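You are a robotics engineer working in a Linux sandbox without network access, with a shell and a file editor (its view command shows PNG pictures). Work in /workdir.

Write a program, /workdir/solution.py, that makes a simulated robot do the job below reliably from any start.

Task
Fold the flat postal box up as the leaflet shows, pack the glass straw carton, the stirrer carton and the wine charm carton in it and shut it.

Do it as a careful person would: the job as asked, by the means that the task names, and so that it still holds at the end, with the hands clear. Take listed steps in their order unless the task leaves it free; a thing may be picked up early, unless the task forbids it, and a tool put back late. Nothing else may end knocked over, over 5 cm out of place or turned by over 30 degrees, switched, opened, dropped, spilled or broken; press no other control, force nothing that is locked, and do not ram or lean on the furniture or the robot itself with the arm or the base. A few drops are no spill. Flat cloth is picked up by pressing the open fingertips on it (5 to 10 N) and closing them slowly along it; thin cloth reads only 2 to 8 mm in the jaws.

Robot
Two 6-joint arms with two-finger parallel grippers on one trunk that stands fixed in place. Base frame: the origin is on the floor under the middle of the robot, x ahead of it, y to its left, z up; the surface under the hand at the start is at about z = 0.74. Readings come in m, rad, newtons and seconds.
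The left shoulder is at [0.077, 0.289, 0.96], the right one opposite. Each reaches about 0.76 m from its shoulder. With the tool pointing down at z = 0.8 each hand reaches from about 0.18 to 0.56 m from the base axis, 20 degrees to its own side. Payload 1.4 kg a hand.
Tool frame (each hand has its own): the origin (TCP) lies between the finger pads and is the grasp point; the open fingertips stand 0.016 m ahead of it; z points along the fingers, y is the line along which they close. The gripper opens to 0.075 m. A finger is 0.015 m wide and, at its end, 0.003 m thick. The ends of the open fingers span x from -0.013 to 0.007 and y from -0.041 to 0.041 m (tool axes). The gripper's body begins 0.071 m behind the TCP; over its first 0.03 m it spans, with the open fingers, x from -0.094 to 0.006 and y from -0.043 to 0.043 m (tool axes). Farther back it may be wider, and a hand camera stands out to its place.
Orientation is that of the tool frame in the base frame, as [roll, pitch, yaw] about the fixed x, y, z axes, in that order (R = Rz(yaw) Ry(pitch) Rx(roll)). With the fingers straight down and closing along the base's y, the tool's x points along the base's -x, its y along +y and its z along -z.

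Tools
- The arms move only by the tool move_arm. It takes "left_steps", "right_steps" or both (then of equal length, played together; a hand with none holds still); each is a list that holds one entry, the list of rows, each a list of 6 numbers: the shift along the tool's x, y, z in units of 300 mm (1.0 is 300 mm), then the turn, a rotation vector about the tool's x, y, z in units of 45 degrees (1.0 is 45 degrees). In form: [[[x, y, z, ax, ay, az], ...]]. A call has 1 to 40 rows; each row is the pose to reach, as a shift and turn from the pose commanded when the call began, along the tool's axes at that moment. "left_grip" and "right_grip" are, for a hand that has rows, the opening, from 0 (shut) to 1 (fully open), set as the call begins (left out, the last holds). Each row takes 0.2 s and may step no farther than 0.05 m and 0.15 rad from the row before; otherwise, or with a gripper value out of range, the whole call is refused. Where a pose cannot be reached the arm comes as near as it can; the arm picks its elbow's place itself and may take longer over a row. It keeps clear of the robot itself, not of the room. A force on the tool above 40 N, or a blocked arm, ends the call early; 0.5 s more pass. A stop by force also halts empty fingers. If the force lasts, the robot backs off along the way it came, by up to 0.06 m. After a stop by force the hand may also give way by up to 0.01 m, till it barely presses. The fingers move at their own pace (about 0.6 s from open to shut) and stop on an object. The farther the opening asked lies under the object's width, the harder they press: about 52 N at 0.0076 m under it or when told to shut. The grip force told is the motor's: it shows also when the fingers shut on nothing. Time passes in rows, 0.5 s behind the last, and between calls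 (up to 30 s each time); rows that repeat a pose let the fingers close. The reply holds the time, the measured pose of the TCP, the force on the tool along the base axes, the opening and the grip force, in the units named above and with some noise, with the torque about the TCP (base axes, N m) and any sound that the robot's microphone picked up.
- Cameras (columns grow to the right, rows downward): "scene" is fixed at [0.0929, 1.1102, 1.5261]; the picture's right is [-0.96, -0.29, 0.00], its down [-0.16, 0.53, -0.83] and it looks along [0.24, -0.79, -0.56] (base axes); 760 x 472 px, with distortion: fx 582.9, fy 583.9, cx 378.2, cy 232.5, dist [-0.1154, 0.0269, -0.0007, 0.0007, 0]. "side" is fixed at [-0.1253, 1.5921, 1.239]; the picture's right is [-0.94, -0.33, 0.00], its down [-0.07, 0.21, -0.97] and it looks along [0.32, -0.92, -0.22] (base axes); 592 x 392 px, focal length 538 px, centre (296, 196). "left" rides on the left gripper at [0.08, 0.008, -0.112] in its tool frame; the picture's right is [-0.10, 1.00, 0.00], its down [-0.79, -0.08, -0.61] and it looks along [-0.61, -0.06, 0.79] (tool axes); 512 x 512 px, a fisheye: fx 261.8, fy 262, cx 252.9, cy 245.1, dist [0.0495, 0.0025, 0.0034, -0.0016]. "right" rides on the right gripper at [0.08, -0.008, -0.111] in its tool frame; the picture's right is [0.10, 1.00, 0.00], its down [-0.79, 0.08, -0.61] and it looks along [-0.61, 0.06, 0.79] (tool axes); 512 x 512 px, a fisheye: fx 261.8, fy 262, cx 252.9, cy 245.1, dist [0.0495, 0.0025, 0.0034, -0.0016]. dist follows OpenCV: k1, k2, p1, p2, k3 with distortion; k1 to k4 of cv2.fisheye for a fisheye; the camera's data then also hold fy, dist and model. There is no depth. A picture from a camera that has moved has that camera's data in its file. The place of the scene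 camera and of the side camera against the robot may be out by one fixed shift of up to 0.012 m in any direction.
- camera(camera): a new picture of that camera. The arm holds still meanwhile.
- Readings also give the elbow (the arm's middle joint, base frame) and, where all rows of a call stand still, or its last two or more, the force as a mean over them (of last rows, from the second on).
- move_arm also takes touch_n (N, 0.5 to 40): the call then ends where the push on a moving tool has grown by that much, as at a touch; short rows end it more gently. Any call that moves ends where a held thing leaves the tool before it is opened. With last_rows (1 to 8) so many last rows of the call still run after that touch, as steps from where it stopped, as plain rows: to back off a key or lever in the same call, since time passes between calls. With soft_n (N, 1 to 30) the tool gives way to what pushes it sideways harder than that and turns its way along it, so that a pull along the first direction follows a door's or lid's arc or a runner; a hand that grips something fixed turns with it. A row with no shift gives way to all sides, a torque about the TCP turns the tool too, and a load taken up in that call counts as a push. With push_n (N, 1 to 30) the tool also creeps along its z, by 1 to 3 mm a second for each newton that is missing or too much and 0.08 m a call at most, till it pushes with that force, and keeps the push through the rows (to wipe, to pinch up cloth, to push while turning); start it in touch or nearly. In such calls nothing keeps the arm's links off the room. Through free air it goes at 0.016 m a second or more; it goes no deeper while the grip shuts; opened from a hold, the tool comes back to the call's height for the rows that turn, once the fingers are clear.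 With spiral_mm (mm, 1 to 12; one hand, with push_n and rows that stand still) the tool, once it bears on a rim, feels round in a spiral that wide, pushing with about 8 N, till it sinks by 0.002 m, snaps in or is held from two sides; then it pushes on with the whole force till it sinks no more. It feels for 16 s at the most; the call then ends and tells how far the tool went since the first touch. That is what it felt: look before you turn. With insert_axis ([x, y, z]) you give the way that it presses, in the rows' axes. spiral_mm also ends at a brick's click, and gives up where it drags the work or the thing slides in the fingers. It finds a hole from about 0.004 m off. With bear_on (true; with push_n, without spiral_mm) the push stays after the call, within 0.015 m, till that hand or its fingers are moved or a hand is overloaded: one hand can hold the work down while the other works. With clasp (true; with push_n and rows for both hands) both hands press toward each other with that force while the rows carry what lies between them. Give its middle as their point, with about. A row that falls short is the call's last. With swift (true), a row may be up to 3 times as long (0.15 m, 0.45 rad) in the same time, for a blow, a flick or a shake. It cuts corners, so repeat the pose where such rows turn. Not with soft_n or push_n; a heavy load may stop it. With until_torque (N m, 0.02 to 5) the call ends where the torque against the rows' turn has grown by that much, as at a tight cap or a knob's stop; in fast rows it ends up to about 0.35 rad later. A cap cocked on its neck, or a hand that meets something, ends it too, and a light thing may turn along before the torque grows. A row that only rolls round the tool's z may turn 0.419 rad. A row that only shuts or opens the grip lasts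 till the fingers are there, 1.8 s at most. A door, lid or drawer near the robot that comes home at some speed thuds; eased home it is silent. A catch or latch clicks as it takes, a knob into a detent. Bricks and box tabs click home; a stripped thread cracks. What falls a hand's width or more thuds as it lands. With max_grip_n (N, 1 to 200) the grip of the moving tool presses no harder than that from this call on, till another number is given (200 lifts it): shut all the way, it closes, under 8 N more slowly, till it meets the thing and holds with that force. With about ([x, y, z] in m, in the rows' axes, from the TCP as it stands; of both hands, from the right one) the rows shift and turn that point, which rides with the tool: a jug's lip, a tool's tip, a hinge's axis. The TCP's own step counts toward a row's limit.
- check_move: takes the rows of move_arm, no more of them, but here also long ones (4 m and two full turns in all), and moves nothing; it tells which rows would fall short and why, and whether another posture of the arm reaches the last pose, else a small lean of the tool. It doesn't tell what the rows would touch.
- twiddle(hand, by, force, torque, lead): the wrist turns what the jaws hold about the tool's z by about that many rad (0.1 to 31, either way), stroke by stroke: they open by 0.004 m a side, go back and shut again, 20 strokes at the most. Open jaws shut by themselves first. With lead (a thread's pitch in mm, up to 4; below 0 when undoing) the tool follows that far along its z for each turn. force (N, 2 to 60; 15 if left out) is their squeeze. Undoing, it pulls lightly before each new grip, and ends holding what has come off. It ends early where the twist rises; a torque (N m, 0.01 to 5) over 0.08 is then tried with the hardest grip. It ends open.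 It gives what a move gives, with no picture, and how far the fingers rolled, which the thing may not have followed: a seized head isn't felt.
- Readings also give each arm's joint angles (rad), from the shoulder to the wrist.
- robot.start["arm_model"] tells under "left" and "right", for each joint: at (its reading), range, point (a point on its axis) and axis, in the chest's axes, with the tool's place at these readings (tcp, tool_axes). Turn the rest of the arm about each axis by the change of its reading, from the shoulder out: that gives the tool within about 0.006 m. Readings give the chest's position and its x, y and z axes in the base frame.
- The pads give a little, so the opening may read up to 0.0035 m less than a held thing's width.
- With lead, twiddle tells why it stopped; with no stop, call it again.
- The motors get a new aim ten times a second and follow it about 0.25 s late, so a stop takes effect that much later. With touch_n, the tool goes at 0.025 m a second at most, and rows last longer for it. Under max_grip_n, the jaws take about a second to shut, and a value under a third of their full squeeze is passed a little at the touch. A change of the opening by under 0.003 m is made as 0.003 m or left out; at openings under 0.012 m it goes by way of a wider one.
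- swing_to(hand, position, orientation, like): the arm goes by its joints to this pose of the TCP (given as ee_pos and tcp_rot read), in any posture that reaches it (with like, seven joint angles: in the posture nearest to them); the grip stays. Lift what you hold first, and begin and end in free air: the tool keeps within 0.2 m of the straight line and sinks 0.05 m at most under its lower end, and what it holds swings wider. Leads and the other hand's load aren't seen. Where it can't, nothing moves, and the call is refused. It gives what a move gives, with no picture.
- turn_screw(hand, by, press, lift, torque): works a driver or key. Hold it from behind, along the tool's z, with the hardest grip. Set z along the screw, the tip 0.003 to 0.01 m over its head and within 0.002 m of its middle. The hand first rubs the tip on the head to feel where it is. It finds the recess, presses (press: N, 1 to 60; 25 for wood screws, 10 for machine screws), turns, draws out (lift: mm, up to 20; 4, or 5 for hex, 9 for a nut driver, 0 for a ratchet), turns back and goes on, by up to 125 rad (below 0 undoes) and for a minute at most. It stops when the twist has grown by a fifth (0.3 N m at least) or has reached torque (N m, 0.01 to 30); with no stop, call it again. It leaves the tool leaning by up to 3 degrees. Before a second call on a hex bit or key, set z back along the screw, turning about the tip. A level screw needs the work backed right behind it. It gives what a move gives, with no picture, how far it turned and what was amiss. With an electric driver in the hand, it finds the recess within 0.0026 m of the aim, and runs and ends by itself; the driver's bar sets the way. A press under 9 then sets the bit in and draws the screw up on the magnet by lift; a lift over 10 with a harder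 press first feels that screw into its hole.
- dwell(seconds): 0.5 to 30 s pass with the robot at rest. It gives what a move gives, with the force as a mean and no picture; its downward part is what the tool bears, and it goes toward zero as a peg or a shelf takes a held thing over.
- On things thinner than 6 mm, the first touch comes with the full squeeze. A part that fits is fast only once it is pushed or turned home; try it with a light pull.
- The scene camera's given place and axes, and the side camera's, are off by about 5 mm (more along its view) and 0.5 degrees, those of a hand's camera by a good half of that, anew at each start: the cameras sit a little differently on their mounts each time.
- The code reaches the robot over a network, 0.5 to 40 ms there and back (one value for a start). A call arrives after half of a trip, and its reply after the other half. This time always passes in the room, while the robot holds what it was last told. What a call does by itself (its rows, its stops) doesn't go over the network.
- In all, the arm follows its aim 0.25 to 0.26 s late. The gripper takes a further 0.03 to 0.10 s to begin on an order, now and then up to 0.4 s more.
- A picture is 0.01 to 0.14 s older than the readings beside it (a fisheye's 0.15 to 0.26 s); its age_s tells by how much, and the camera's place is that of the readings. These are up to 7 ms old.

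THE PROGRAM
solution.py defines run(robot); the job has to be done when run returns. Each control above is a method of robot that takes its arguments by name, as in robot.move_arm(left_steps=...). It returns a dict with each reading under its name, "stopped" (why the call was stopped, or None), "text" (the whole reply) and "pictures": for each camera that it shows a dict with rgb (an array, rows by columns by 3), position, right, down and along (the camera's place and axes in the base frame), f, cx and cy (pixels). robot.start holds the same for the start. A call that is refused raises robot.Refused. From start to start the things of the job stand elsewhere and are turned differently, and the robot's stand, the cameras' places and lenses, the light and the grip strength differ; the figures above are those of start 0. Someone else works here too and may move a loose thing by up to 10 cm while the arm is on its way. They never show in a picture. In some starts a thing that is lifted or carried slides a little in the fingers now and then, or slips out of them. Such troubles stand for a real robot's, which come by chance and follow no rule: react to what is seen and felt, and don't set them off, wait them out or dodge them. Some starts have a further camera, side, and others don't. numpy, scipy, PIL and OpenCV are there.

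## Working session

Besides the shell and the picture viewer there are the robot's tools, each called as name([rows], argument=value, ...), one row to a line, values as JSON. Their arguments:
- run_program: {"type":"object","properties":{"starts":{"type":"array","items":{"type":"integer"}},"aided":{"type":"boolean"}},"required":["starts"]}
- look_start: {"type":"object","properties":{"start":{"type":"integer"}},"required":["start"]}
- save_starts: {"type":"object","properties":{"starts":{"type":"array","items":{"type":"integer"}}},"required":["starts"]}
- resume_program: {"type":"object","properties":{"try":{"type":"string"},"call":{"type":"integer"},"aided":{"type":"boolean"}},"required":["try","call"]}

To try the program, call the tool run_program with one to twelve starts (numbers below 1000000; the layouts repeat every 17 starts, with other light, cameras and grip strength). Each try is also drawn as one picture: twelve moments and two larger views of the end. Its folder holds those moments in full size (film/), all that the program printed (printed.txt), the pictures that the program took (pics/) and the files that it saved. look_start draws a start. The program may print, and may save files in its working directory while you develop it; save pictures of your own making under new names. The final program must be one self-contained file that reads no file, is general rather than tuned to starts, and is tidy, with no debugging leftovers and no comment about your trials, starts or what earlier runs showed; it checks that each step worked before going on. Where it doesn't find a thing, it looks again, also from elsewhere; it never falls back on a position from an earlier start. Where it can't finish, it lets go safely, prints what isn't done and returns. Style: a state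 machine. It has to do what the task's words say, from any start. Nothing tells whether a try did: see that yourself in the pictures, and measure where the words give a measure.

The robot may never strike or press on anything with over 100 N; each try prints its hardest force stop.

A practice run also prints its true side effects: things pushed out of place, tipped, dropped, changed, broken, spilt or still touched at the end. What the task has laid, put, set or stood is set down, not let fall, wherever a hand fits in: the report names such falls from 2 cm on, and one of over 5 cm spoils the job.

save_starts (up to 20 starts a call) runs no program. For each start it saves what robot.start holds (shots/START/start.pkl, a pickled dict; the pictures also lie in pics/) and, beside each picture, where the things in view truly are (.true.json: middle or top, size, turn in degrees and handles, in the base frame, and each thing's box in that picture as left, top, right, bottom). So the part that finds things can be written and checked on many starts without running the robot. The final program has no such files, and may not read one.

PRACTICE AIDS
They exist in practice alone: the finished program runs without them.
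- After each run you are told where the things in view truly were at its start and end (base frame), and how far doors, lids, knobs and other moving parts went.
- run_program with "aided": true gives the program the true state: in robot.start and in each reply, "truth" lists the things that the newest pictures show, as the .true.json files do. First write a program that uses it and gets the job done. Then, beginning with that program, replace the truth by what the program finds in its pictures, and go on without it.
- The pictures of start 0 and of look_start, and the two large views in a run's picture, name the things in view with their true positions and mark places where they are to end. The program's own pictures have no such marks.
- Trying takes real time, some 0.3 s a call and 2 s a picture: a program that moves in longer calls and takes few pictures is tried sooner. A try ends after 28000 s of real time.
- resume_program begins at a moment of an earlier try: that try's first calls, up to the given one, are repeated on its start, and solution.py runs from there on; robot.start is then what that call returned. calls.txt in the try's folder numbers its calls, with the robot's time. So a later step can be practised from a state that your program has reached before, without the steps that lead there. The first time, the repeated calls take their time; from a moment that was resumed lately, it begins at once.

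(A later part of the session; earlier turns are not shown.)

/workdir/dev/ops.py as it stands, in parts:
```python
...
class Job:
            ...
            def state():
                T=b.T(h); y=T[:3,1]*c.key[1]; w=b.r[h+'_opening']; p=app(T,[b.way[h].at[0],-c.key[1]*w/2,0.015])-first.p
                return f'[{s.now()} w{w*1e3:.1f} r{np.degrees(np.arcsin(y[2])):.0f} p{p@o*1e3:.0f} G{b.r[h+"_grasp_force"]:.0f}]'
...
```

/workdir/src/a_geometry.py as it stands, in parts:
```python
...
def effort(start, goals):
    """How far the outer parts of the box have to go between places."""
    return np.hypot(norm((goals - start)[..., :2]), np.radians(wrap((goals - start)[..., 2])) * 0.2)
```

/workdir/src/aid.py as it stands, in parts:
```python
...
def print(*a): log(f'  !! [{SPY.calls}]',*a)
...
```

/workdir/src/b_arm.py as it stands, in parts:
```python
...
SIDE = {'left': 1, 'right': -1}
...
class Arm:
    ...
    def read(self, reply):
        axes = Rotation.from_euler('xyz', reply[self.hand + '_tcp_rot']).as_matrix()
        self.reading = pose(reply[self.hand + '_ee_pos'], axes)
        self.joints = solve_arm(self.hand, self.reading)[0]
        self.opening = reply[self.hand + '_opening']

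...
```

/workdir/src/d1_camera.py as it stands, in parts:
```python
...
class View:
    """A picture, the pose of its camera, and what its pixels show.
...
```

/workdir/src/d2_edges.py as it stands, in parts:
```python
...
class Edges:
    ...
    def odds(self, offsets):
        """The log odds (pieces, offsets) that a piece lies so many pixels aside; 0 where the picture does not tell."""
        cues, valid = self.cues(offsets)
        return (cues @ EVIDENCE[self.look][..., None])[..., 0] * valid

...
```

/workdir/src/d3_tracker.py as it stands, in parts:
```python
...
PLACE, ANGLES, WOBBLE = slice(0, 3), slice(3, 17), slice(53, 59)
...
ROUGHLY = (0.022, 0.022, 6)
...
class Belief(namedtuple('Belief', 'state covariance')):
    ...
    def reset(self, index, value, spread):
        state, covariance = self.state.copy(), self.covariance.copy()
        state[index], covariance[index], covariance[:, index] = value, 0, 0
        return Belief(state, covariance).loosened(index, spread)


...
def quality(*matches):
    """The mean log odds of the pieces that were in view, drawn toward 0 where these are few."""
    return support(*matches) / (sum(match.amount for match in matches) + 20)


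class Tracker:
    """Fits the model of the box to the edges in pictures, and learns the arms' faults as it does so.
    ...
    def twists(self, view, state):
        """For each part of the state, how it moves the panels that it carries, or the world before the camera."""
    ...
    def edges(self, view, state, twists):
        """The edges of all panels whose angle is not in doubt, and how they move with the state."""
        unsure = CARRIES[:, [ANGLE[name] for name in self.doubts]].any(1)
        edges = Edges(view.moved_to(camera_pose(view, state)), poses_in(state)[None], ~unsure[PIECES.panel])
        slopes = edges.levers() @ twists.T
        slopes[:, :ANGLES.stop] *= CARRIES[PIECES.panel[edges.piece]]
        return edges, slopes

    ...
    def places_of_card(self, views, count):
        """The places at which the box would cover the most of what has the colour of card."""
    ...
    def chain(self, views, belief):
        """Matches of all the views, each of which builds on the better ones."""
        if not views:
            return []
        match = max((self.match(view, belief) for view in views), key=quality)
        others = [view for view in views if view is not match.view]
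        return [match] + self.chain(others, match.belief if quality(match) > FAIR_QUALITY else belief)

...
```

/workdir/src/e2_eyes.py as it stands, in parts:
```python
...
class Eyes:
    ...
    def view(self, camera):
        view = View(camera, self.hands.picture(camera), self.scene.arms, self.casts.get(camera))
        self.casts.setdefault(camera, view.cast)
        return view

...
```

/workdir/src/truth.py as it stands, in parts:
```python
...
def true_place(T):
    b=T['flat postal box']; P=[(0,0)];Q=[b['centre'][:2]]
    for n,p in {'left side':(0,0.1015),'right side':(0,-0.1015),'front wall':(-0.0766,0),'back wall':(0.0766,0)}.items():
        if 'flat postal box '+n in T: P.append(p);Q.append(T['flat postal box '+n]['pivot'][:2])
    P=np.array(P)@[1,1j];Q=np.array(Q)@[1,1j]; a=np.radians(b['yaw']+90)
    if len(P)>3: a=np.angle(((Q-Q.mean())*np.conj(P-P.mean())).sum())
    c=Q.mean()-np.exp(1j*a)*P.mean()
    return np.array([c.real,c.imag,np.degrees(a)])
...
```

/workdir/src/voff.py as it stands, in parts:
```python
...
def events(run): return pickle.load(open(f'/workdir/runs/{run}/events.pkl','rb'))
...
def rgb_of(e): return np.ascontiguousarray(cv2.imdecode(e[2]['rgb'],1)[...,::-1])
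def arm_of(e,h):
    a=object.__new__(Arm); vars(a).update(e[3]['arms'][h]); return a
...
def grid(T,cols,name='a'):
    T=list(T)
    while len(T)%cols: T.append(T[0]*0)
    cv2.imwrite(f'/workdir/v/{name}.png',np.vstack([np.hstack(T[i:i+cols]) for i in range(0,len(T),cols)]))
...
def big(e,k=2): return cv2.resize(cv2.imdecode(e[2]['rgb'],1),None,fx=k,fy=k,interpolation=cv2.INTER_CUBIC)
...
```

```bash
cd /workdir/src; cat d4_scene.py e2_eyes.py
```

```text
# ======================================================================== the cartons

LYING_SPREAD = np.array([0.02, 0.02, 0.002, 0.002, 0.002, 0.3])
HELD_SPREAD = np.array([0.006, 0.002, 0.004, 0.01, 0.05, 0.01])
Sighting = namedtuple('Sighting', 'merit pose size')
Load = namedtuple('Load', 'carton grip balls')


def silhouette(size, eye):
    """Points on the outline of a block that stands on the origin, as it is seen from `eye`."""
    facing = np.array([-1, 1])[:, None] * (eye - size * UP / 2) > size / 2
    points = []
    for axis, a, b in product(range(3), (0, 1), (0, 1)):
        first, second = (axis + 1) % 3, (axis + 2) % 3
        if facing[a, first] != facing[b, second]:
            shares = np.linspace(-0.42, 0.42, int(size[axis] / 0.01) + 3)
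            points += [np.roll([share, a - 0.5, b - 0.5], axis) for share in shares]
    return (np.array(points) + UP / 2) * size


def unhidden(view, points, panels):
    """Which of the points neither an arm nor a panel hides."""
    rays = points - view.eye
    before_panels = cast(view.eye, unit(rays)[None], panels[None])[0][0] > norm(rays) - 0.008
    return before_panels & view.shows(shrunk(view.open, 2), view.project(points))


class Carton:
    """A carton is known by its hue. Its frame lies under its middle, with x along it.

    `slot` is its place in the box, and `berth` its pose in the box's frame once it has been packed.
    """

    def __init__(self, name, size, hues, slot):
        self.name, self.size, self.hues, self.slot = name, np.array(size), hues, slot
        self.pose, self.berth = None, None

    def top(self, carton_pose):
        """Points all over its upper face."""
        return apply(carton_pose, np.mgrid[-0.45:0.45:12j, -0.35:0.35:4j, 1:2].reshape(3, -1).T * self.size)

    def gaps(self, points):
        local = apply(inverse(self.pose), points) - UP * self.size / 2
        return norm(np.maximum(np.abs(local) - self.size / 2, 0))

    def patches(self, view):
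        """The patches of the carton's hue, closed over its print and over the parts that glare has washed out."""
        hue, strength = view.colours(0.7, GLARE_TINT)
        aside = np.radians(np.abs(wrap(hue - np.mean(self.hues))) - np.ptp(self.hues) / 2) * strength
        faint = view.open & (view.shade > 2.9) & (strength > 0.06) & (aside < 0.02) & (np.abs(hue - 55) > 33)
        mask = ndimage.binary_propagation(shrunk(faint & (strength > 0.2) & (aside < 0), 1), mask=shrunk(faint, 1))
        mask = joined(patches(shrunk(grown(mask, 4), 3), 60), mask)
        return [ndimage.binary_fill_holes(patch) for patch in patches(shrunk(grown(mask, 16), 16), 60)[:3]]

    def shows_at(self, carton_pose, view, panels):
        """Whether a view has the carton's hue on most of what it would show of it at that pose."""
        points = self.top(carton_pose)
        pixels = view.project(points)[unhidden(view, points, panels)]
        return len(pixels) > 12 and view.shows(joined(self.patches(view), view.open), pixels).mean() > 0.6

    @staticmethod
    def fitted(view, patch, size, guess, spread, panels):
        """The pose near the guess at which a block's outline runs round the patch. The box's panels may hide it."""
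        inside, outside = (cv2.distanceTransform(np.uint8(mask), cv2.DIST_L2, 5) for mask in (patch, ~patch))
        distances, step = blur(outside - inside, 1), np.zeros(6)
        for window in (20, 10, 6, 4, 3, 2, 2):
            poses = np.array([guess @ nudge((step + change) * spread) for change in 0.04 * np.eye(7, 6, -1)])
            points = apply(poses, silhouette(size, apply(inverse(poses[0]), view.eye)))
            seen, misses = unhidden(view, points[0], panels), sample(distances, view.project(points))
            slopes, weights = (misses[1:] - misses[0]) / 0.04, seen / (1 + (misses[0] / window) ** 2) ** 2
            step -= np.linalg.solve((slopes * weights) @ slopes.T + np.eye(6), (slopes * weights) @ misses[0] + step)
        hits = seen & (np.abs(misses[0]) < 2.5)
        return Sighting(hits.mean() - 0.5 * (seen & ~hits).mean(), guess @ nudge(step * spread), size)

    def sightings(self, view, panels):
        """How the carton might lie to show as it does: on its broad face, or on its narrow one."""
        length, (height, width) = self.size[0], sorted(self.size[1:])
        for patch, size in product(self.patches(view), np.array([[length, width, height], [length, height, width]])):
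            spots = view.on_level(np.argwhere(patch)[:, ::-1], TABLE + 0.003 + 0.7 * size[2])
            middle, (first, second), turn = cv2.minAreaRect(np.float32(spots[:, :2] * 1000))
            guess = pose(np.r_[middle, 3] / 1000 + UP * TABLE, about(UP, turn + 90 * (first < second)))
            guesses = [guess] if max(first, second) > 400 * length else []
            if self.pose is not None and norm(self.pose[:2, 3] - guess[:2, 3]) < 0.04:
                guesses.append(on_table(place_of(self.pose)) @ pose(UP * 0.003))
            for guess in guesses:
                sighting = self.fitted(view, patch, size, guess, LYING_SPREAD, panels)
                doubt = 0.15 * (size[2] > height) + norm(view.eye - guess[:3, 3]) / 5
                yield sighting._replace(merit=sighting.merit - doubt)


# ======================================================================== all that is known

class Scene:
    """The arms, the box, the cartons and the room round them, as far as they have been seen."""

    def __init__(self, start):
        self.arms = {hand: Arm(hand, start) for hand in SIDE}
        self.tracker, self.carried = Tracker(self.arms), None
        self.cartons = [Carton('glass straw carton', (0.125, 0.04, 0.019), (155, 205), (0.013, 0)),
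                        Carton('stirrer carton', (0.115, 0.034, 0.018), (-110, -27), (0.007, -0.05)),
                        Carton('wine charm carton', (0.075, 0.045, 0.02), (-24, 22), (0.01, 0.054))]
        self.furniture = self.room = Room(TALLEST, (0, 0.2))

    @property
    def box(self):
        return on_table(self.tracker.belief.state[PLACE])

    @property
    def angles(self):
        return angles_in(self.tracker.belief.state)

    @property
    def panels(self):
        return poses_in(self.tracker.belief.state)

    def find(self, carton, views, least_merit=0.35):
        """Place a carton where the best of the views shows it; returns whether any does."""
        sightings = [sighting for view in views for sighting in carton.sightings(view, self.panels)]
        merit, found, size = max(sightings, key=lambda sighting: sighting.merit, default=(0, None, None))
        if merit < least_merit:
            return False
        place = place_of(found)
        if carton.pose is not None and carton.pose[:3, 0] @ found[:3, 0] < 0:
            place[2] += 180
        carton.pose, carton.size = on_table(place) @ pose(UP * 0.004), size
        self.note_cartons()
        return True

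    def in_box(self, carton):
        if carton.pose is None or self.angles['front'] < 80:
            return False
        return (np.abs(apply(inverse(self.box), carton.pose[:3, 3])[:2]) < [0.06, 0.09]).all()

    def furnish(self, views):
        self.furniture = Room.carved([view for view in views if view.arm])
        middles = [carton.pose[:3, 3] for carton in self.cartons if carton.pose is not None]
        if middles:
            self.furniture = self.furniture.with_tray(np.mean(middles, 0))
        self.note_cartons()

    def others(self, carton):
        """The other cartons whose places are known; those that are packed go along with the box."""
        for other in self.cartons:
            if other.berth is not None:
                other.pose = self.box @ other.berth
        return [other for other in self.cartons if other is not carton and other.pose is not None]

    def note_cartons(self):
        lying = self.others(self.carried and self.carried.carton)
        self.room = self.furniture.with_cartons([carton for carton in lying if not self.in_box(carton)])

    def bed(self, carton):
        """The height at which a carton comes to lie in its slot: on the floor, or on one that has fallen there."""
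        outline = apply(self.box, carton.top(pose([*carton.slot, -0.01])))
        below = [other for other in self.others(carton) if other.gaps(outline).min() < 0.008]
        return CARD + max([other.size[2] for other in below], default=0)

    def pick_up(self, carton, grip):
        balls = np.array(list(product((-0.4, 0, 0.4), (-0.3, 0.3), [0.5]))) * carton.size
        self.carried = Load(carton, grip, apply(inverse(grip.tool), balls))
        self.note_cartons()

    def see_grip(self, view):
        """Correct the grip for how far the carried carton has slid lengthwise in the jaws."""
        carton, grip, _ = self.carried
        guess = view.arm.tool @ inverse(grip.tool)
        sightings = [carton.fitted(view, patch, carton.size, guess, HELD_SPREAD, self.panels)
                     for patch in carton.patches(view)]
        best = max(sightings, key=lambda sighting: sighting.merit, default=None)
        if best and best.merit > 0.3:
            slid = (inverse(guess) @ best.pose)[0, 3]
            self.pick_up(carton, grip.shifted(-X * slid * (abs(slid) > 0.003)))


# ======================================================================== looking

CAMERAS = ('scene', 'left', 'right')
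Viewpoints = namedtuple('Viewpoints', 'ways joints eyes')


class Eyes:
    """Takes the hand cameras to where they see what is in question, and hands their views to the scene."""

    def __init__(self, hands, scene):
        self.hands, self.scene, self.tracker, self.casts = hands, scene, scene.tracker, {}

    def view(self, camera):
        view = View(camera, self.hands.picture(camera), self.scene.arms, self.casts.get(camera))
        self.casts.setdefault(camera, view.cast)
        return view

    def views(self, *cameras):
        self.hands.wait(0.5)
        return [self.view(camera) for camera in cameras]

    def overviews(self):
        """Views of the whole table by all cameras, from ever other places."""
        for aside, turn in ((0, 0), (0.1, 30), (-0.08, -30)):
            for hand, side in SIDE.items():
                way = Way(PARK[hand].point + Y * aside * side, about(UP, turn * side) @ PARK[hand].axes)
                self.hands.travel(hand, way)
            yield self.views(*CAMERAS)

    def viewpoints(self, hand, targets):
        """Ways in which the hand points at one of the targets from free air."""
        leans = [lean(*angles) for angles in product(range(0, 360, 30), (8, 24, 40), range(0, 360, 45))]
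        ways = [Way(target - axes[:, 2] * distance, axes)
                for target, axes, distance in product(targets, leans, (0.1, 0.17))]
        tools = np.array([way.tool for way in ways])
        joints, margins = solve_arm(hand, tools)
        numbers = np.flatnonzero(margins > 0.15)
        balls = arm_balls(hand, joints[numbers], WIDE)
        gaps = np.minimum(panel_gaps(balls, self.scene.panels).min(1), self.scene.room.gaps(balls))
        gaps = np.minimum((gaps - RADII).min(1), apart(balls, self.hands[OTHER[hand]].balls) - 0.02)
        numbers = numbers[gaps > 0.03]
        return Viewpoints([ways[number] for number in numbers], joints[numbers], apply(tools[numbers], LENS))

    def middle(self, name):
        return apply(self.scene.panels[NUMBER[name]], [*PANELS[name].outline.mean(0), 0])

    # ---- the first look round

    def survey(self):
        """Find the blank, learn the arms' faults from views all round it, and map what else is on the table."""
        views = self.find_box()
        self.scene.furnish(views)
        for hand in SIDE:
            views += self.tour(hand)
        if not self.tracker.calibrate(views):
            raise Trouble('the views of the blank do not agree')
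        for carton in self.scene.cartons:
            self.scene.find(carton, views)
        self.scene.furnish(views)

    def tour(self, hand):
        """Views of the blank in five postures that differ as much as they can."""
        ways, joints, _ = self.viewpoints(hand, [self.middle(name) for name in ('front', 'floor', 'lid')])
        chosen, views = [], []
        for _ in range(min(len(ways), 5)):
            postures = np.vstack([self.hands[hand].joints, joints[chosen]])
            chosen.append(cdist(joints, postures, w=[2, 2, 2, 1, 1, 0.4]).min(1).argmax())
        for number in sorted(chosen, key=lambda number: joints[number, -1]):
            self.hands.travel(hand, ways[number], WIDE)
            views += self.views(hand)
        self.hands.park(hand)
        return views

    # ---- the box

    def find_box(self):
        for views in self.overviews():
            if self.tracker.search(views):
                return views
        raise Trouble('the box is not to be seen')

    def look(self, hand):
        """Look at the box from where the hand stands, and search for it if it is not where it was."""
        views = self.views(hand)
        if not (self.tracker.follow(views[0]) or self.tracker.search(views + self.views('scene', OTHER[hand]))):
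            self.tracker.lost = True
            raise Trouble('the box is not where it was')
        return views[0]

    def confirm(self, hand):
        """Look from where the hand stands, to be sure that the box is still where the plan has it."""
        before = place_of(self.scene.box)
        view = self.look(hand)
        if effort(before, place_of(self.scene.box)) > 0.02:
            raise Trouble('the box has been moved')
        return view

    def in_sight(self, points, eyes, arm):
        """For each of the eyes, which of the points it would see past the box's panels and an arm."""
        distances, rays = norm(points - eyes[:, None]), unit(points - eyes[:, None])
        seen = cast(eyes[:, None, None], rays, self.scene.panels[None])[0] > distances - 0.004
        balls = arm.balls[0, BULK] - eyes[:, None]
        nearest = np.clip(rays @ balls.swapaxes(1, 2), 0, distances[..., None])
        return seen & (dot(balls, balls)[:, None] - nearest ** 2 > (RADII[BULK] + 0.012) ** 2).all(-1)

    def telling(self, name, eyes, arm):
        """How well each of the eyes would see a panel turn: from 0 to 1."""
        panels, chosen = self.scene.panels, np.isin(PIECES.panel, [NUMBER[part] for part in with_children(name)])
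        chosen = np.flatnonzero(chosen)[::1 + chosen.sum() // 40]
        own, (crease, _, _, axis) = panels[PIECES.panel[chosen]], hinge(name, self.scene.angles)
        points, ends = (apply(own, (PIECES.middle + PIECES.half * k)[chosen, None])[:, 0] for k in (0, 1))
        motions = cross(self.scene.box[:3, :3] @ axis, points - apply(self.scene.box, crease))
        rays = points - eyes[:, None]
        levers = dot(unit(cross(rays, ends - points)), motions) / norm(rays)
        told = np.minimum(levers ** 2 / 0.04, 1) * self.in_sight(points, eyes, arm)
        return np.sqrt(np.minimum(told.sum(1) / 14, 1))

    def approach(self, target, worth):
        """Bring a hand to where its view is worth the most, without a long way and from a new side; returns it."""
        options = []
        for hand in SIDE:
            ways, joints, eyes = self.viewpoints(hand, [target])
            if ways:
                scores = 4 * worth(eyes, self.hands[OTHER[hand]]) - 0.3 * norm(joints - self.hands[hand].joints)
                scores += 10 * cdist(eyes, [NOTHING] + [view.eye for view in self.tracker.views]).min(1).clip(0, 0.15)
                options.append((scores.max(), hand, ways[scores.argmax()]))
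        if not options:
            raise Trouble('no hand gets a view of the box')
        _, hand, way = max(options, key=lambda option: option[0])
        self.hands.travel(hand, way, WIDE)
        return hand

    def inspect(self):
        """See where the box lies, and how the panels stand that are in doubt."""
        def worth(eyes, arm):
            return np.mean([self.telling(name, eyes, arm) for name in names], 0)

        for count in range(5):
            names = list(self.tracker.doubts) or ['floor']
            self.look(self.approach(np.mean([self.middle(name) for name in names], 0), worth))
            if count:
                self.tracker.resolve(0.9 if count < 3 else 0)
            if not self.tracker.doubts:
                break

    # ---- the cartons

    def approach_slots(self, cartons, height=0):
        """Bring a hand to where the places of these cartons in the box show well, that much higher than it needs."""
        def worth(eyes, arm):
            return 2 * self.in_sight(points, eyes, arm).mean(1)

        points = np.vstack([carton.top(self.scene.box @ pose([*carton.slot, CARD])) for carton in cartons])[::5]
        return self.approach(self.middle('floor') + UP * height, worth)

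    def sees_into_box(self):
        """Whether the cartons show in the box from above: two at least, since print on the lid may pass for one."""
        def shows(carton):
            return any(sighting.merit > 0.1 and norm((sighting.pose - self.scene.box)[:2, 3]) < 0.11
                       for sighting in carton.sightings(view, self.scene.panels))

        view, = self.views(self.approach_slots(self.scene.cartons, RIM))
        return sum(map(shows, self.scene.cartons)) >= 2

    def find_carton(self, carton):
        seen = []
        for views in self.overviews():
            seen += views + [self.look(self.approach_slots(self.scene.cartons))]
            if self.scene.find(carton, seen[-4:]):
                return
        if not self.scene.find(carton, seen, 0.1):
            raise Trouble(f'the {carton.name} is not to be seen')

    def confirm_carton(self, hand, carton, strict):
        """Look from over a carton, to be sure that it still lies where the plan has it.

        Unless this is strict, what the views of the whole table showed will do where this one shows nothing.
        """
        before, size, views = carton.pose, carton.size, self.views(hand)
        seen = self.scene.find(carton, views, 0.45) or carton.shows_at(before, views[0], self.scene.panels)
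        if strict and not seen:
            carton.pose = None
            raise Trouble(f'the {carton.name} is not where it was')
        if effort(place_of(before), place_of(carton.pose)) > 0.04 or size[1] != carton.size[1]:
            raise Trouble(f'the {carton.name} has been moved')

    def check_packed(self):
        """See that the packed cartons lie in their berths; those that do not have to be found anew."""
        unseen = [carton for carton in self.scene.cartons if carton.berth is not None]
        self.tracker.expect({})
        for _ in range(3):
            view, box = self.look(self.approach_slots(unseen)), self.scene.box
            unseen = [carton for carton in unseen if not carton.shows_at(box @ carton.berth, view, self.scene.panels)]
            if not unseen:
                break
        for carton in unseen:
            carton.pose = carton.berth = None
```

```bash
cd /workdir; python3 -c "
import cv2,numpy as np
d='runs/119_start71/pics/'
a=cv2.imread(d+'007_scene.png'); l=cv2.imread(d+'008_left.png'); r=cv2.imread(d+'009_right.png')
a=cv2.resize(a,None,fx=512/472,fy=512/472)
cv2.imwrite('v/a.png',np.hstack([a[:512],l,r]))
"; cat src/rp.py src/v40.py src/v31.py
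```

```text
# offline replay of the tracker from events: replay(run, on) calls on(kind,args,scene,info) after each call
exec(open('/workdir/src/voff.py').read())
def replay(run,on=None,first=0,last=1e9,before=None):
    EV=events(run); sc=Scene(pickle.load(open('/workdir/shots/0/start.pkl','rb'))); V={}; S=[e for e in EV if e[0]=='see']; cur=None
    if first:
        SN=pickle.load(open(f'/workdir/runs/{run}/snaps.pkl','rb')); first=max(c for c in SN if c<=first); t=SN[first]['scene'][2]['tracker'][2]
        sc.tracker.belief=Belief(*t['belief']); sc.tracker.usual_quality.update(t['usual'])
        for h in SIDE: sc.arms[h].faults=sc.tracker.belief.state[FAULTS[h]]
    @lru_cache(3)
    def cast_of(n): return view_of([e for e in S if e[1]==n][0]).cast
    def arg(a):
        if type(a) is tuple and a[:2]==('@','View'):
            if a[2] not in V:
                e=S[a[2]]; A={h:arm_of(e,h) for h in SIDE}
                for h in SIDE: A[h].faults=sc.arms[h].faults
                V[a[2]]=View(e[1],{**e[2],'rgb':rgb_of(e)},A,cast_of(e[1])); V[a[2]].id=a[2]; V[a[2]].e=e
                for k in list(V)[:-14]: del V[k]
            return V[a[2]]
        return [arg(x) for x in a] if type(a) is list else a
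    for e in EV:
        if e[0]=='see': cur=e
        if cur and cur[3]['call']>last: break
        if e[0]!='call' or first and (not cur or cur[3]['call']<=first): continue
        a=arg(e[2])
        if e[1]=='find': a[0]=sc.cartons[a[0]]
        if e[1]=='see_grip': continue
        if before: before(e[1],a,sc,cur)
        r=getattr(sc.tracker if hasattr(sc.tracker,e[1]) else sc,e[1])(*a)
        if on: on(e[1],a,sc,cur,r)
    return sc
import json,sys,numpy as np
from PIL import Image
exec(open('/workdir/solution.py').read())
View.covered=lambda self,arms: np.zeros(self.shade.shape,bool)
def load(f,cast=None):
    p=json.load(open(f+'.json')); p['rgb']=np.array(Image.open(f+'.png').convert('RGB')); return View('x',p,{},cast)
d='/workdir/runs/116_start202/pics/'
import glob
first=sorted(glob.glob(d+'*_right.png'),key=lambda f:int(f.split('/')[-1].split('_')[0]))[1][:-4]
cast=load(first).cast; print(first,cast)
v=load(d+'1175_right',cast)
c=Carton('stirrer carton', (0.115, 0.034, 0.018), (-110, -27), (0.007, -0.05))
hue,st=v.colours(0.7,GLARE_TINT)
for y in range(66,190,6): print(y,[(int(hue[y,x]),round(float(st[y,x]),2),round(float(v.shade[y,x]),1)) for x in (225,240,260,280,300)])
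out=np.array(Image.open(d+'1175_right.png').convert('RGB'))
for p in c.patches(v): out[p&~shrunk(p,1)]=(0,255,0)
Image.fromarray(out[30:230,150:420]).resize((1080,800),Image.NEAREST).save('/workdir/m.png')
exec(open('/workdir/src/cv.py').read())
G=np.array([0.03,0.08])
def make(lo,wide,seed,slo=-80,gy=0.08,sig=0.7):
    HU={'g':(155,205),'s':(slo,-27),'w':(-24,22)}
    def f(self,view):
        colour=blur(view.tint,sig)-[0.03,gy]; hue,strength=azimuth(np.moveaxis(colour,-1,0)),norm(colour); a,b=HU[self.name[0]]
        aside=np.abs(wrap(hue-(a+b)/2))-(b-a)/2
        faint=view.open&(view.shade>2.9)&(strength>lo)&(np.radians(aside)*strength<wide)&(np.abs(hue-55)>33)
        mask = ndimage.binary_propagation(shrunk(faint & (strength > seed)&(aside<0), 1), mask=shrunk(faint, 1))
        mask = joined(patches(shrunk(grown(mask, 4), 3), 60), mask)
        return [ndimage.binary_fill_holes(patch) for patch in patches(shrunk(grown(mask, 16), 16), 60)[:3]]
    return f
M={'old':Carton.patches}
for a in sys.argv[2:]: M[a]=make(*map(float,a.split(',')))
R=defaultdict(Counter); part=int(sys.argv[1]); BAD=defaultdict(list)
for i in range(part,len(D),2):
    if D[i][1][3]['carried']: continue
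    v=view_at(i)
    if v.panels is None: continue
    for c in CARTONS:
        T=true_pose(v,c)
        if T is None or T is False: continue
        if c.name not in v.info['truth']: vis=0
        else: vis=unhidden(v,c.top(T),v.panels).mean()
        inbox=norm((T-v.panels[0])[:2,3])<0.1
        kind='box' if inbox else 'hid' if vis<0.9 else 'scene' if v.name=='scene' else 'near' if norm(v.eye-T[:3,3])<0.26 else 'far'
        for m,f in M.items():
            Carton.patches=f; c.pose=None
            if inbox:
                if vis>0.5 and v.arm: r='ok' if c.shows_at(T,v,v.panels) else 'none'; R[m,kind][r]+=1; r=='ok' or BAD[m].append(f'{i}{c.name[0]}-box')
                continue
            if kind=='near': c.pose=T@nudge([0.004,0.004,0,0,0,0.03])
            S=list(c.sightings(v,v.panels)); b=max(S,key=lambda s:s.merit,default=None)
            e=norm((b.pose-T)[:2,3]) if b else 1
            r='none' if not b or b.merit<0.35 else 'WRONG' if e>0.02+0.06*norm(v.eye-T[:3,3]) or b.size[1]!=c.size[1] else 'weak' if b.merit<0.45 else 'ok'
            R[m,kind][r]+=1
            if r=='WRONG' or kind=='near' and r!='ok': BAD[m].append(f'{i}{c.name[0]}-{kind[0]}{r[0]}')
pickle.dump((dict(R),dict(BAD)),open(f'/tmp/r{part}.pkl','wb'))
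```

View /workdir/v/a.png

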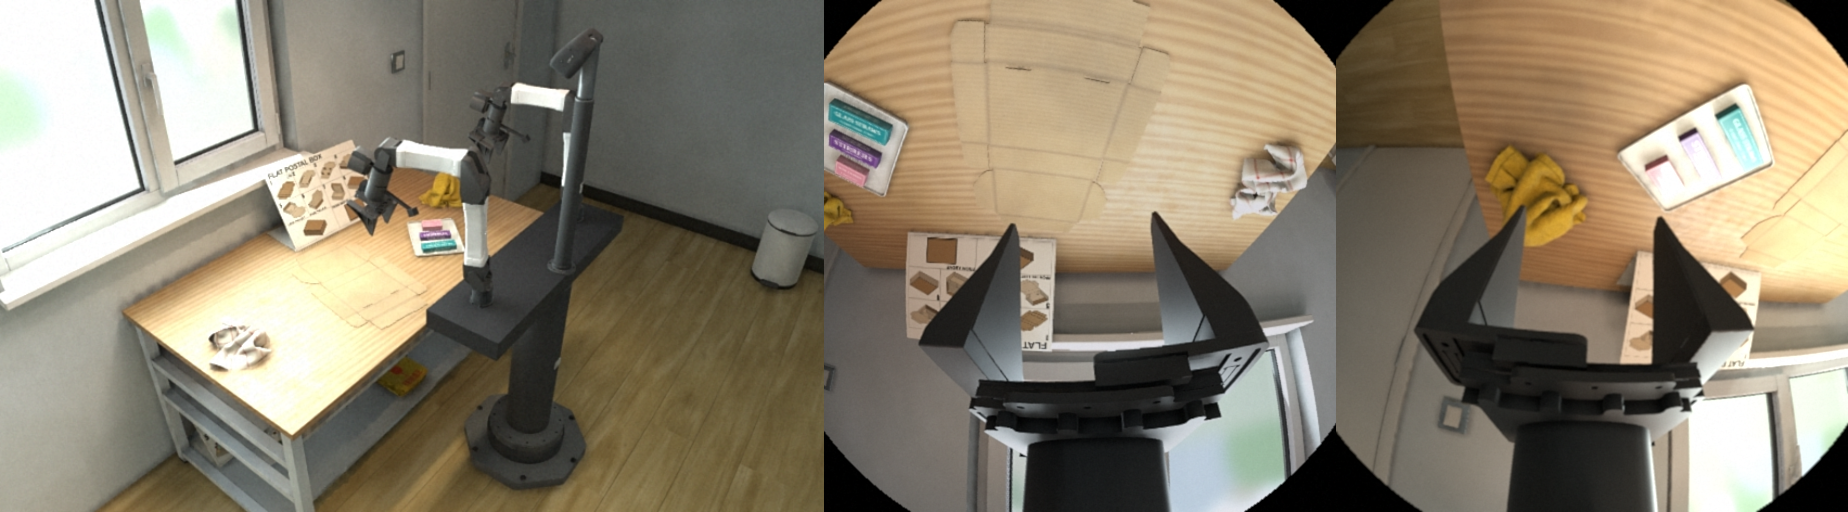

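```bash
cd /workdir/src; cat voff.py; cat > v41.py <<'E'
exec(open('/workdir/src/voff.py').read())
run=sys.argv[1]
S=[e for e in events(run) if e[0]=='see']
casts={}
T=[]
for k in range(0,9,3):
    V=[]
    for e in S[k:k+3]:
        A={h:arm_of(e,h) for h in SIDE}
        v=View(e[1],{**e[2],'rgb':rgb_of(e)},A,casts.get(e[1])); casts.setdefault(e[1],v.cast); V.append(v)
        im=cv2.applyColorMap(np.uint8((v.cardness+1)*127),cv2.COLORMAP_JET); im[~v.brown]//=3
        T.append(cv2.resize(im,(512*im.shape[1]//im.shape[0]*3//4,384)))
    tr=Tracker(A); tp=true_place(S[k][3]['seen'])
    P=list(tr.places_of_card(V,14)); print(tp,[v.cast for v in V]); print([round(effort(tp,p),2) for p in P])
    m=tr.chain(V,tr.belief.reset(PLACE,tp+[0.01,0.01,3],ROUGHLY)); print([(x.view.name,round(quality(x),2),round(x.amount)) for x in m])
cv2.imwrite('/workdir/v/a.png',np.vstack([np.hstack(T[i:i+3]) for i in (0,3,6)]))
E
python3 v41.py 119_start71
```

```text
import pickle,sys,time,glob
for _f in 'a_geometry b_arm c_box d_room d1_camera d2_edges d3_tracker d4_scene truth'.split(): exec(open(f'/workdir/src/{_f}.py').read())
exec(open('/workdir/dev/calfix.py').read())
np.set_printoptions(precision=3,suppress=True,linewidth=200)
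def events(run): return pickle.load(open(f'/workdir/runs/{run}/events.pkl','rb'))
def sees(run): return [e for e in events(run) if e[0]=='see']
def rgb_of(e): return np.ascontiguousarray(cv2.imdecode(e[2]['rgb'],1)[...,::-1])
def arm_of(e,h):
    a=object.__new__(Arm); vars(a).update(e[3]['arms'][h]); return a
def true_cam(e):
    c=Camera(e[2]); a=arm_of(e,e[1]); c.pose=a.tool@nudge(a.faults[12:])@inverse(a.reading)@c.pose; return c
def truth_of(e):
    T=e[3]['seen']; return on_table(true_place(T)),{**{n:0 for n in HINGES},**true_angles(T)}
def grid(T,cols,name='a'):
    T=list(T)
    while len(T)%cols: T.append(T[0]*0)
    cv2.imwrite(f'/workdir/v/{name}.png',np.vstack([np.hstack(T[i:i+cols]) for i in range(0,len(T),cols)]))
def wire(im,cam,box,angles,k=2,col=(255,255,0),zs=(CARD/2,)):
    for p,M in zip(PANELS.values(),box@panel_poses(angles)):
        for a,b in zip(p.outline,np.roll(p.outline,-1,0)):
            L=np.linspace(a,b,int(norm(b-a)/0.006)+2)
            for z in zs:
                for u in cam.project(apply(M,np.c_[L,np.full(len(L),z)])): cv2.circle(im,tuple(np.int32((u*k+(k-1)/2)*16)),12,col,-1,cv2.LINE_AA,4)
    return im
def big(e,k=2): return cv2.resize(cv2.imdecode(e[2]['rgb'],1),None,fx=k,fy=k,interpolation=cv2.INTER_CUBIC)
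def view_of(e): return View(e[1],{**e[2],'rgb':rgb_of(e)},{h:arm_of(e,h) for h in SIDE})
def tinted(v):
    im=np.uint8(np.clip(np.exp(v.shade)[...,None].repeat(3,2)-4,0,255))[...,::-1].copy(); im[~v.open]=im[~v.open]//2+np.uint8([0,0,110]); m=v.open&~v.brown; im[m]=im[m]//2+np.uint8([120,0,0]); return im

def shot(n):
    st=pickle.load(open(f'/workdir/shots/{n}/start.pkl','rb')); T={}
    import json
    for f in glob.glob(f'/workdir/shots/{n}/pics/*.true.json'):
        j=json.load(open(f)); T.update({t['name']:t for t in (j if isinstance(j,list) else j['things'])})
    return st,T
def drawn(v,edges,odds,k=2):
    im=cv2.resize(np.uint8(np.clip(np.exp(v.shade)[...,None].repeat(3,2)-4,0,255))[...,::-1],None,fx=k,fy=k,interpolation=cv2.INTER_CUBIC)
    for p,o in zip(edges.pixel,odds):
        if o: cv2.circle(im,tuple(np.int32((p*k+(k-1)/2)*16)),26,(0,255,0) if o>0.7 else (0,255,255) if o>-0.3 else (0,0,255),-1,cv2.LINE_AA,4)
    return im
[  0.467   0.347 -10.725] [array([-0.119, -0.132]), array([-0.087, -0.167]), array([-0.139, -0.119])]
[np.float64(0.62), np.float64(0.09), np.float64(0.59), np.float64(0.62), np.float64(0.07), np.float64(0.09), np.float64(0.06), np.float64(0.59), np.float64(0.15), np.float64(0.64), np.float64(0.14), np.float64(0.18), np.float64(0.61), np.float64(0.11)]
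[('left', np.float64(0.35), 211), ('scene', np.float64(0.17), 96), ('right', np.float64(-0.03), 82)]
[  0.467   0.347 -10.725] [array([-0.119, -0.132]), array([-0.087, -0.167]), array([-0.139, -0.119])]
[np.float64(0.33), np.float64(0.31), np.float64(0.34), np.float64(0.3), np.float64(0.38), np.float64(0.21), np.float64(0.23), np.float64(0.21), np.float64(0.26), np.float64(0.24), np.float64(0.28), np.float64(0.21), np.float64(0.6), np.float64(0.29)]
[('left', np.float64(0.35), 188), ('scene', np.float64(0.13), 87), ('right', np.float64(0.0), 0)]
[  0.467   0.347 -10.725] [array([-0.119, -0.132]), array([-0.087, -0.167]), array([-0.139, -0.119])]
[np.float64(0.6), np.float64(0.63), np.float64(0.09), np.float64(0.65), np.float64(0.12), np.float64(0.14), np.float64(0.09), np.float64(0.11), np.float64(0.11), np.float64(0.56), np.float64(0.06), np.float64(0.62), np.float64(0.17), np.float64(0.3)]
[('left', np.float64(0.33), 205), ('scene', np.float64(0.21), 102), ('right', np.float64(0.01), 92)]
```

View /workdir/v/a.png

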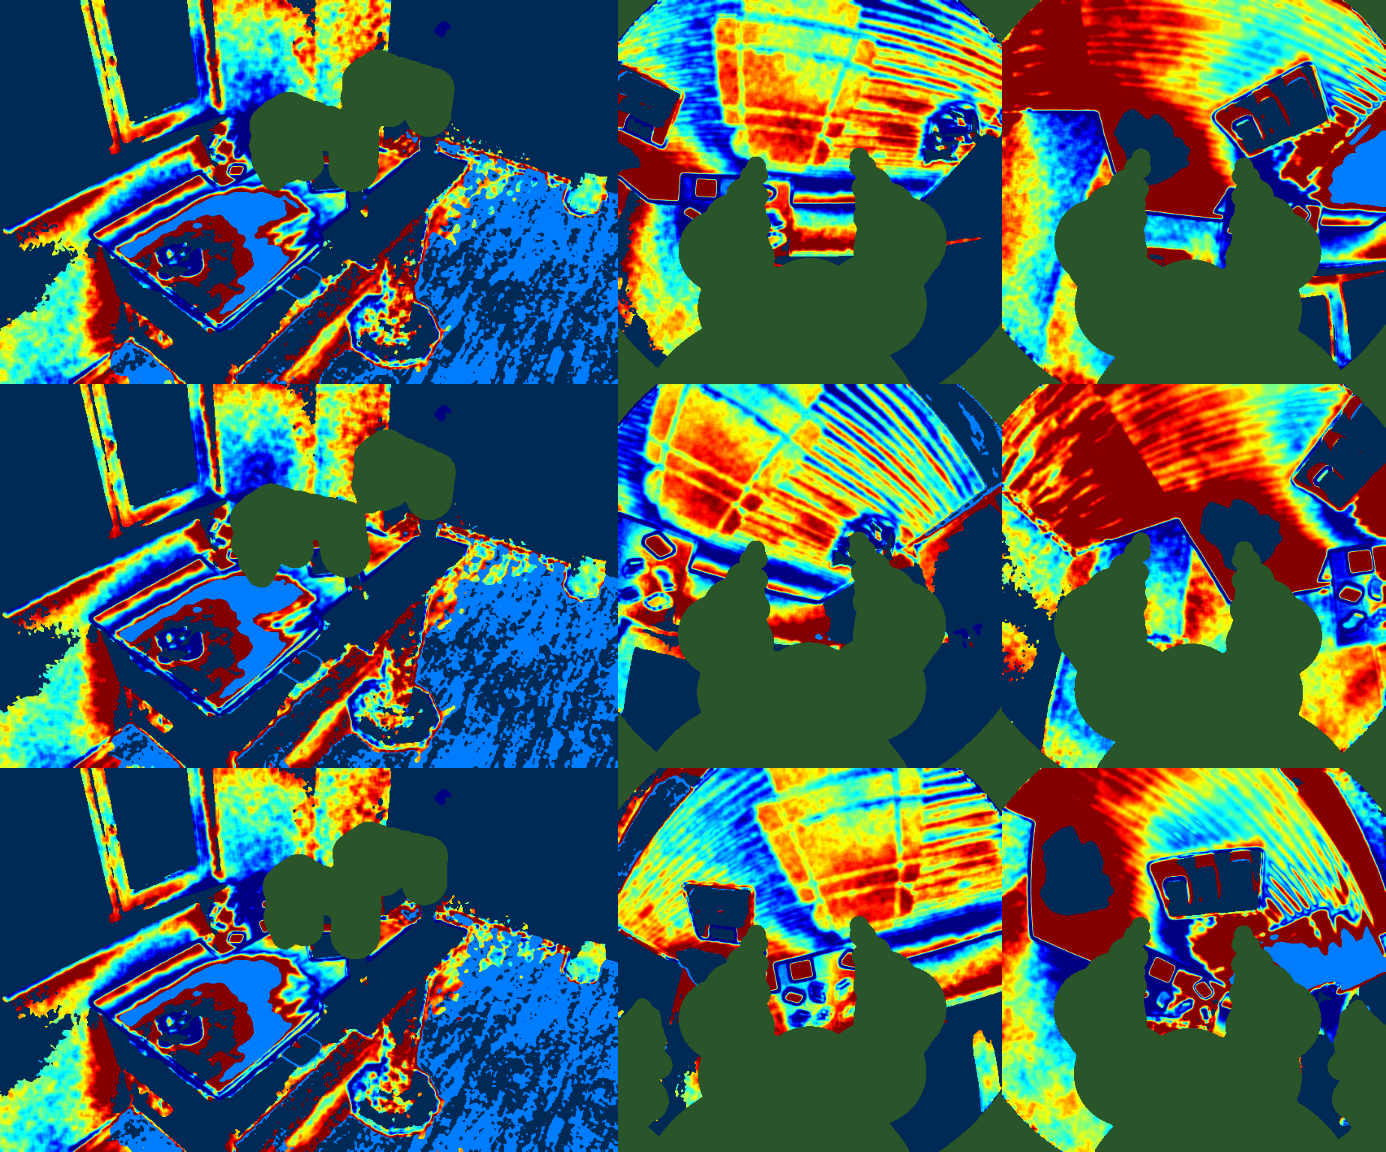

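```bash
cd /workdir/src; cat > v42.py <<'E'
exec(open('/workdir/src/voff.py').read())
run=sys.argv[1]
S=[e for e in events(run) if e[0]=='see']
T=[]
for k in (0,):
    V=[]
    for e in S[k:k+3]:
        A={h:arm_of(e,h) for h in SIDE}
        v=View(e[1],{**e[2],'rgb':rgb_of(e)},A); V.append(v)
    tr=Tracker(A); tp=true_place(S[k][3]['seen'])
    m=tr.chain(V,tr.belief.reset(PLACE,tp,[0.003,0.003,1])); print([(x.view.name,round(quality(x),2),round(x.amount),x.belief.state[:3]-tp) for x in m])
    for x in m:
        ed,_=tr.edges(x.view,x.belief.state,tr.twists(x.view,x.belief.state))
        im=big([e for e in S[k:k+3] if e[1]==x.view.name][0])
        o=ed.odds(np.array([-1,0,1])).max(1)
        for p,oo,w in zip(ed.pixel,o,ed.weight):
            if w: cv2.circle(im,tuple(np.int32((p*2+0.5)*16)),26,(0,200,0) if oo>0.7 else (0,255,255) if oo>-0.3 else (0,0,255),-1,cv2.LINE_AA,4)
        print(x.view.name,{l:(int((ed.look==l).sum()),round(float(o[ed.look==l].mean()),2)) for l in set(ed.look)})
        T.append(im[:560,:1024] if x.view.arm else im[300:860,100:1124])
grid(T,2)
E
python3 v42.py 119_start71; python3 v42.py 119_start88 >/dev/null; python3 v42.py 119_start71
```

```text
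[('left', np.float64(0.36), 211, array([-0.   ,  0.   , -1.371])), ('scene', np.float64(0.17), 96, array([-0.   ,  0.   , -0.905])), ('right', np.float64(-0.03), 81, array([-0.   ,  0.001, -1.248]))]
left {np.int64(0): (12, 0.6), np.int64(1): (36, 0.41), np.int64(2): (129, 0.99), np.int64(4): (102, 0.14)}
scene {np.int64(0): (55, -0.46), np.int64(1): (36, 0.11), np.int64(2): (129, 0.5), np.int64(4): (59, 1.14)}
right {np.int64(0): (36, 0.48), np.int64(1): (36, 0.18), np.int64(2): (129, 0.12), np.int64(4): (78, -0.41)}
[('left', np.float64(0.36), 211, array([-0.   ,  0.   , -1.371])), ('scene', np.float64(0.17), 96, array([-0.   ,  0.   , -0.905])), ('right', np.float64(-0.03), 81, array([-0.   ,  0.001, -1.248]))]
left {np.int64(0): (12, 0.6), np.int64(1): (36, 0.41), np.int64(2): (129, 0.99), np.int64(4): (102, 0.14)}
scene {np.int64(0): (55, -0.46), np.int64(1): (36, 0.11), np.int64(2): (129, 0.5), np.int64(4): (59, 1.14)}
right {np.int64(0): (36, 0.48), np.int64(1): (36, 0.18), np.int64(2): (129, 0.12), np.int64(4): (78, -0.41)}
```

View /workdir/v/a.png

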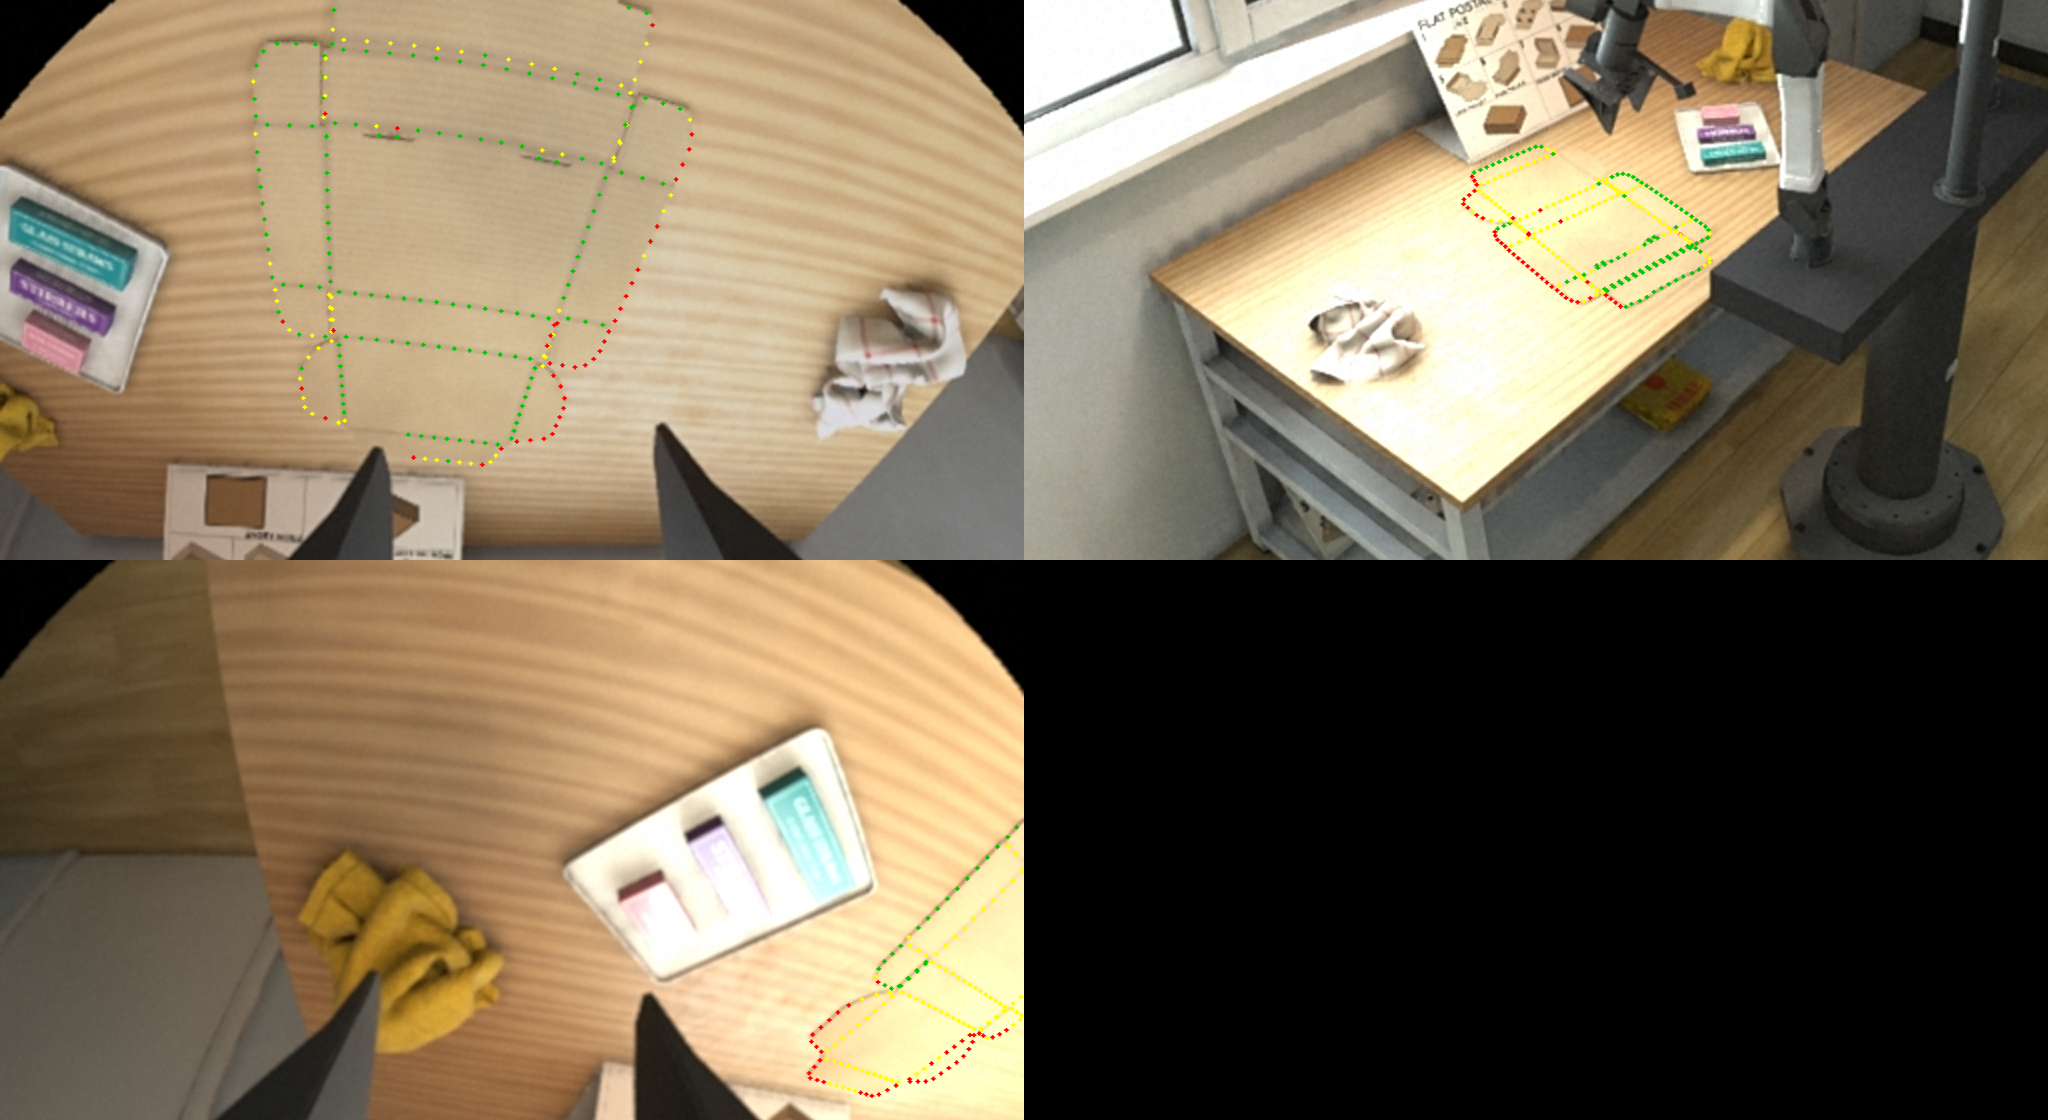

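save_starts(starts=[300,301,302,303,304,305,306,307,308,309,310,311,312,313,314,315,316,317,318,319])

```text
shots/300: start.pkl, pics/000_scene.true.json, pics/000_right.true.json, pics/000_left.true.json, pics/000_side.true.json
shots/301: start.pkl, pics/000_scene.true.json, pics/000_right.true.json, pics/000_left.true.json, pics/000_side.true.json
shots/302: start.pkl, pics/000_scene.true.json, pics/000_right.true.json, pics/000_left.true.json, pics/000_side.true.json
shots/303: start.pkl, pics/000_scene.true.json, pics/000_right.true.json, pics/000_left.true.json, pics/000_side.true.json
shots/304: start.pkl, pics/000_scene.true.json, pics/000_right.true.json, pics/000_left.true.json, pics/000_side.true.json
shots/305: start.pkl, pics/000_scene.true.json, pics/000_right.true.json, pics/000_left.true.json, pics/000_side.true.json
shots/306: start.pkl, pics/000_scene.true.json, pics/000_right.true.json, pics/000_left.true.json, pics/000_side.true.json
shots/307: start.pkl, pics/000_scene.true.json, pics/000_right.true.json, pics/000_left.true.json, pics/000_side.true.json
shots/308: start.pkl, pics/000_scene.true.json, pics/000_right.true.json, pics/000_left.true.json, pics/000_side.true.json
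shots/309: start.pkl, pics/000_scene.true.json, pics/000_right.true.json, pics/000_left.true.json, pics/000_side.true.json
shots/310: start.pkl, pics/000_scene.true.json, pics/000_right.true.json, pics/000_left.true.json, pics/000_side.true.json
shots/311: start.pkl, pics/000_scene.true.json, pics/000_right.true.json, pics/000_left.true.json, pics/000_side.true.json
shots/312: start.pkl, pics/000_scene.true.json, pics/000_right.true.json, pics/000_left.true.json, pics/000_side.true.json
shots/313: start.pkl, pics/000_scene.true.json, pics/000_right.true.json, pics/000_left.true.json, pics/000_side.true.json
shots/314: start.pkl, pics/000_scene.true.json, pics/000_right.true.json, pics/000_left.true.json, pics/000_side.true.json
shots/315: start.pkl, pics/000_scene.true.json, pics/000_right.true.json, pics/000_left.true.json, pics/000_side.true.json
shots/316: start.pkl, pics/000_scene.true.json, pics/000_right.true.json, pics/000_left.true.json, pics/000_side.true.json
shots/317: start.pkl, pics/000_scene.true.json, pics/000_right.true.json, pics/000_left.true.json, pics/000_side.true.json
shots/318: start.pkl, pics/000_scene.true.json, pics/000_right.true.json, pics/000_left.true.json, pics/000_side.true.json
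shots/319: start.pkl, pics/000_scene.true.json, pics/000_right.true.json, pics/000_left.true.json, pics/000_side.true.json
```

```bash
df -h /workdir /tmp | tail -2; du -sh /workdir/runs /workdir/shots
```

```text
/dev/vda        252G   11G   71G  14% /
/dev/vda        252G   11G   71G  14% /
8.6G	/workdir/runs
271M	/workdir/shots
```

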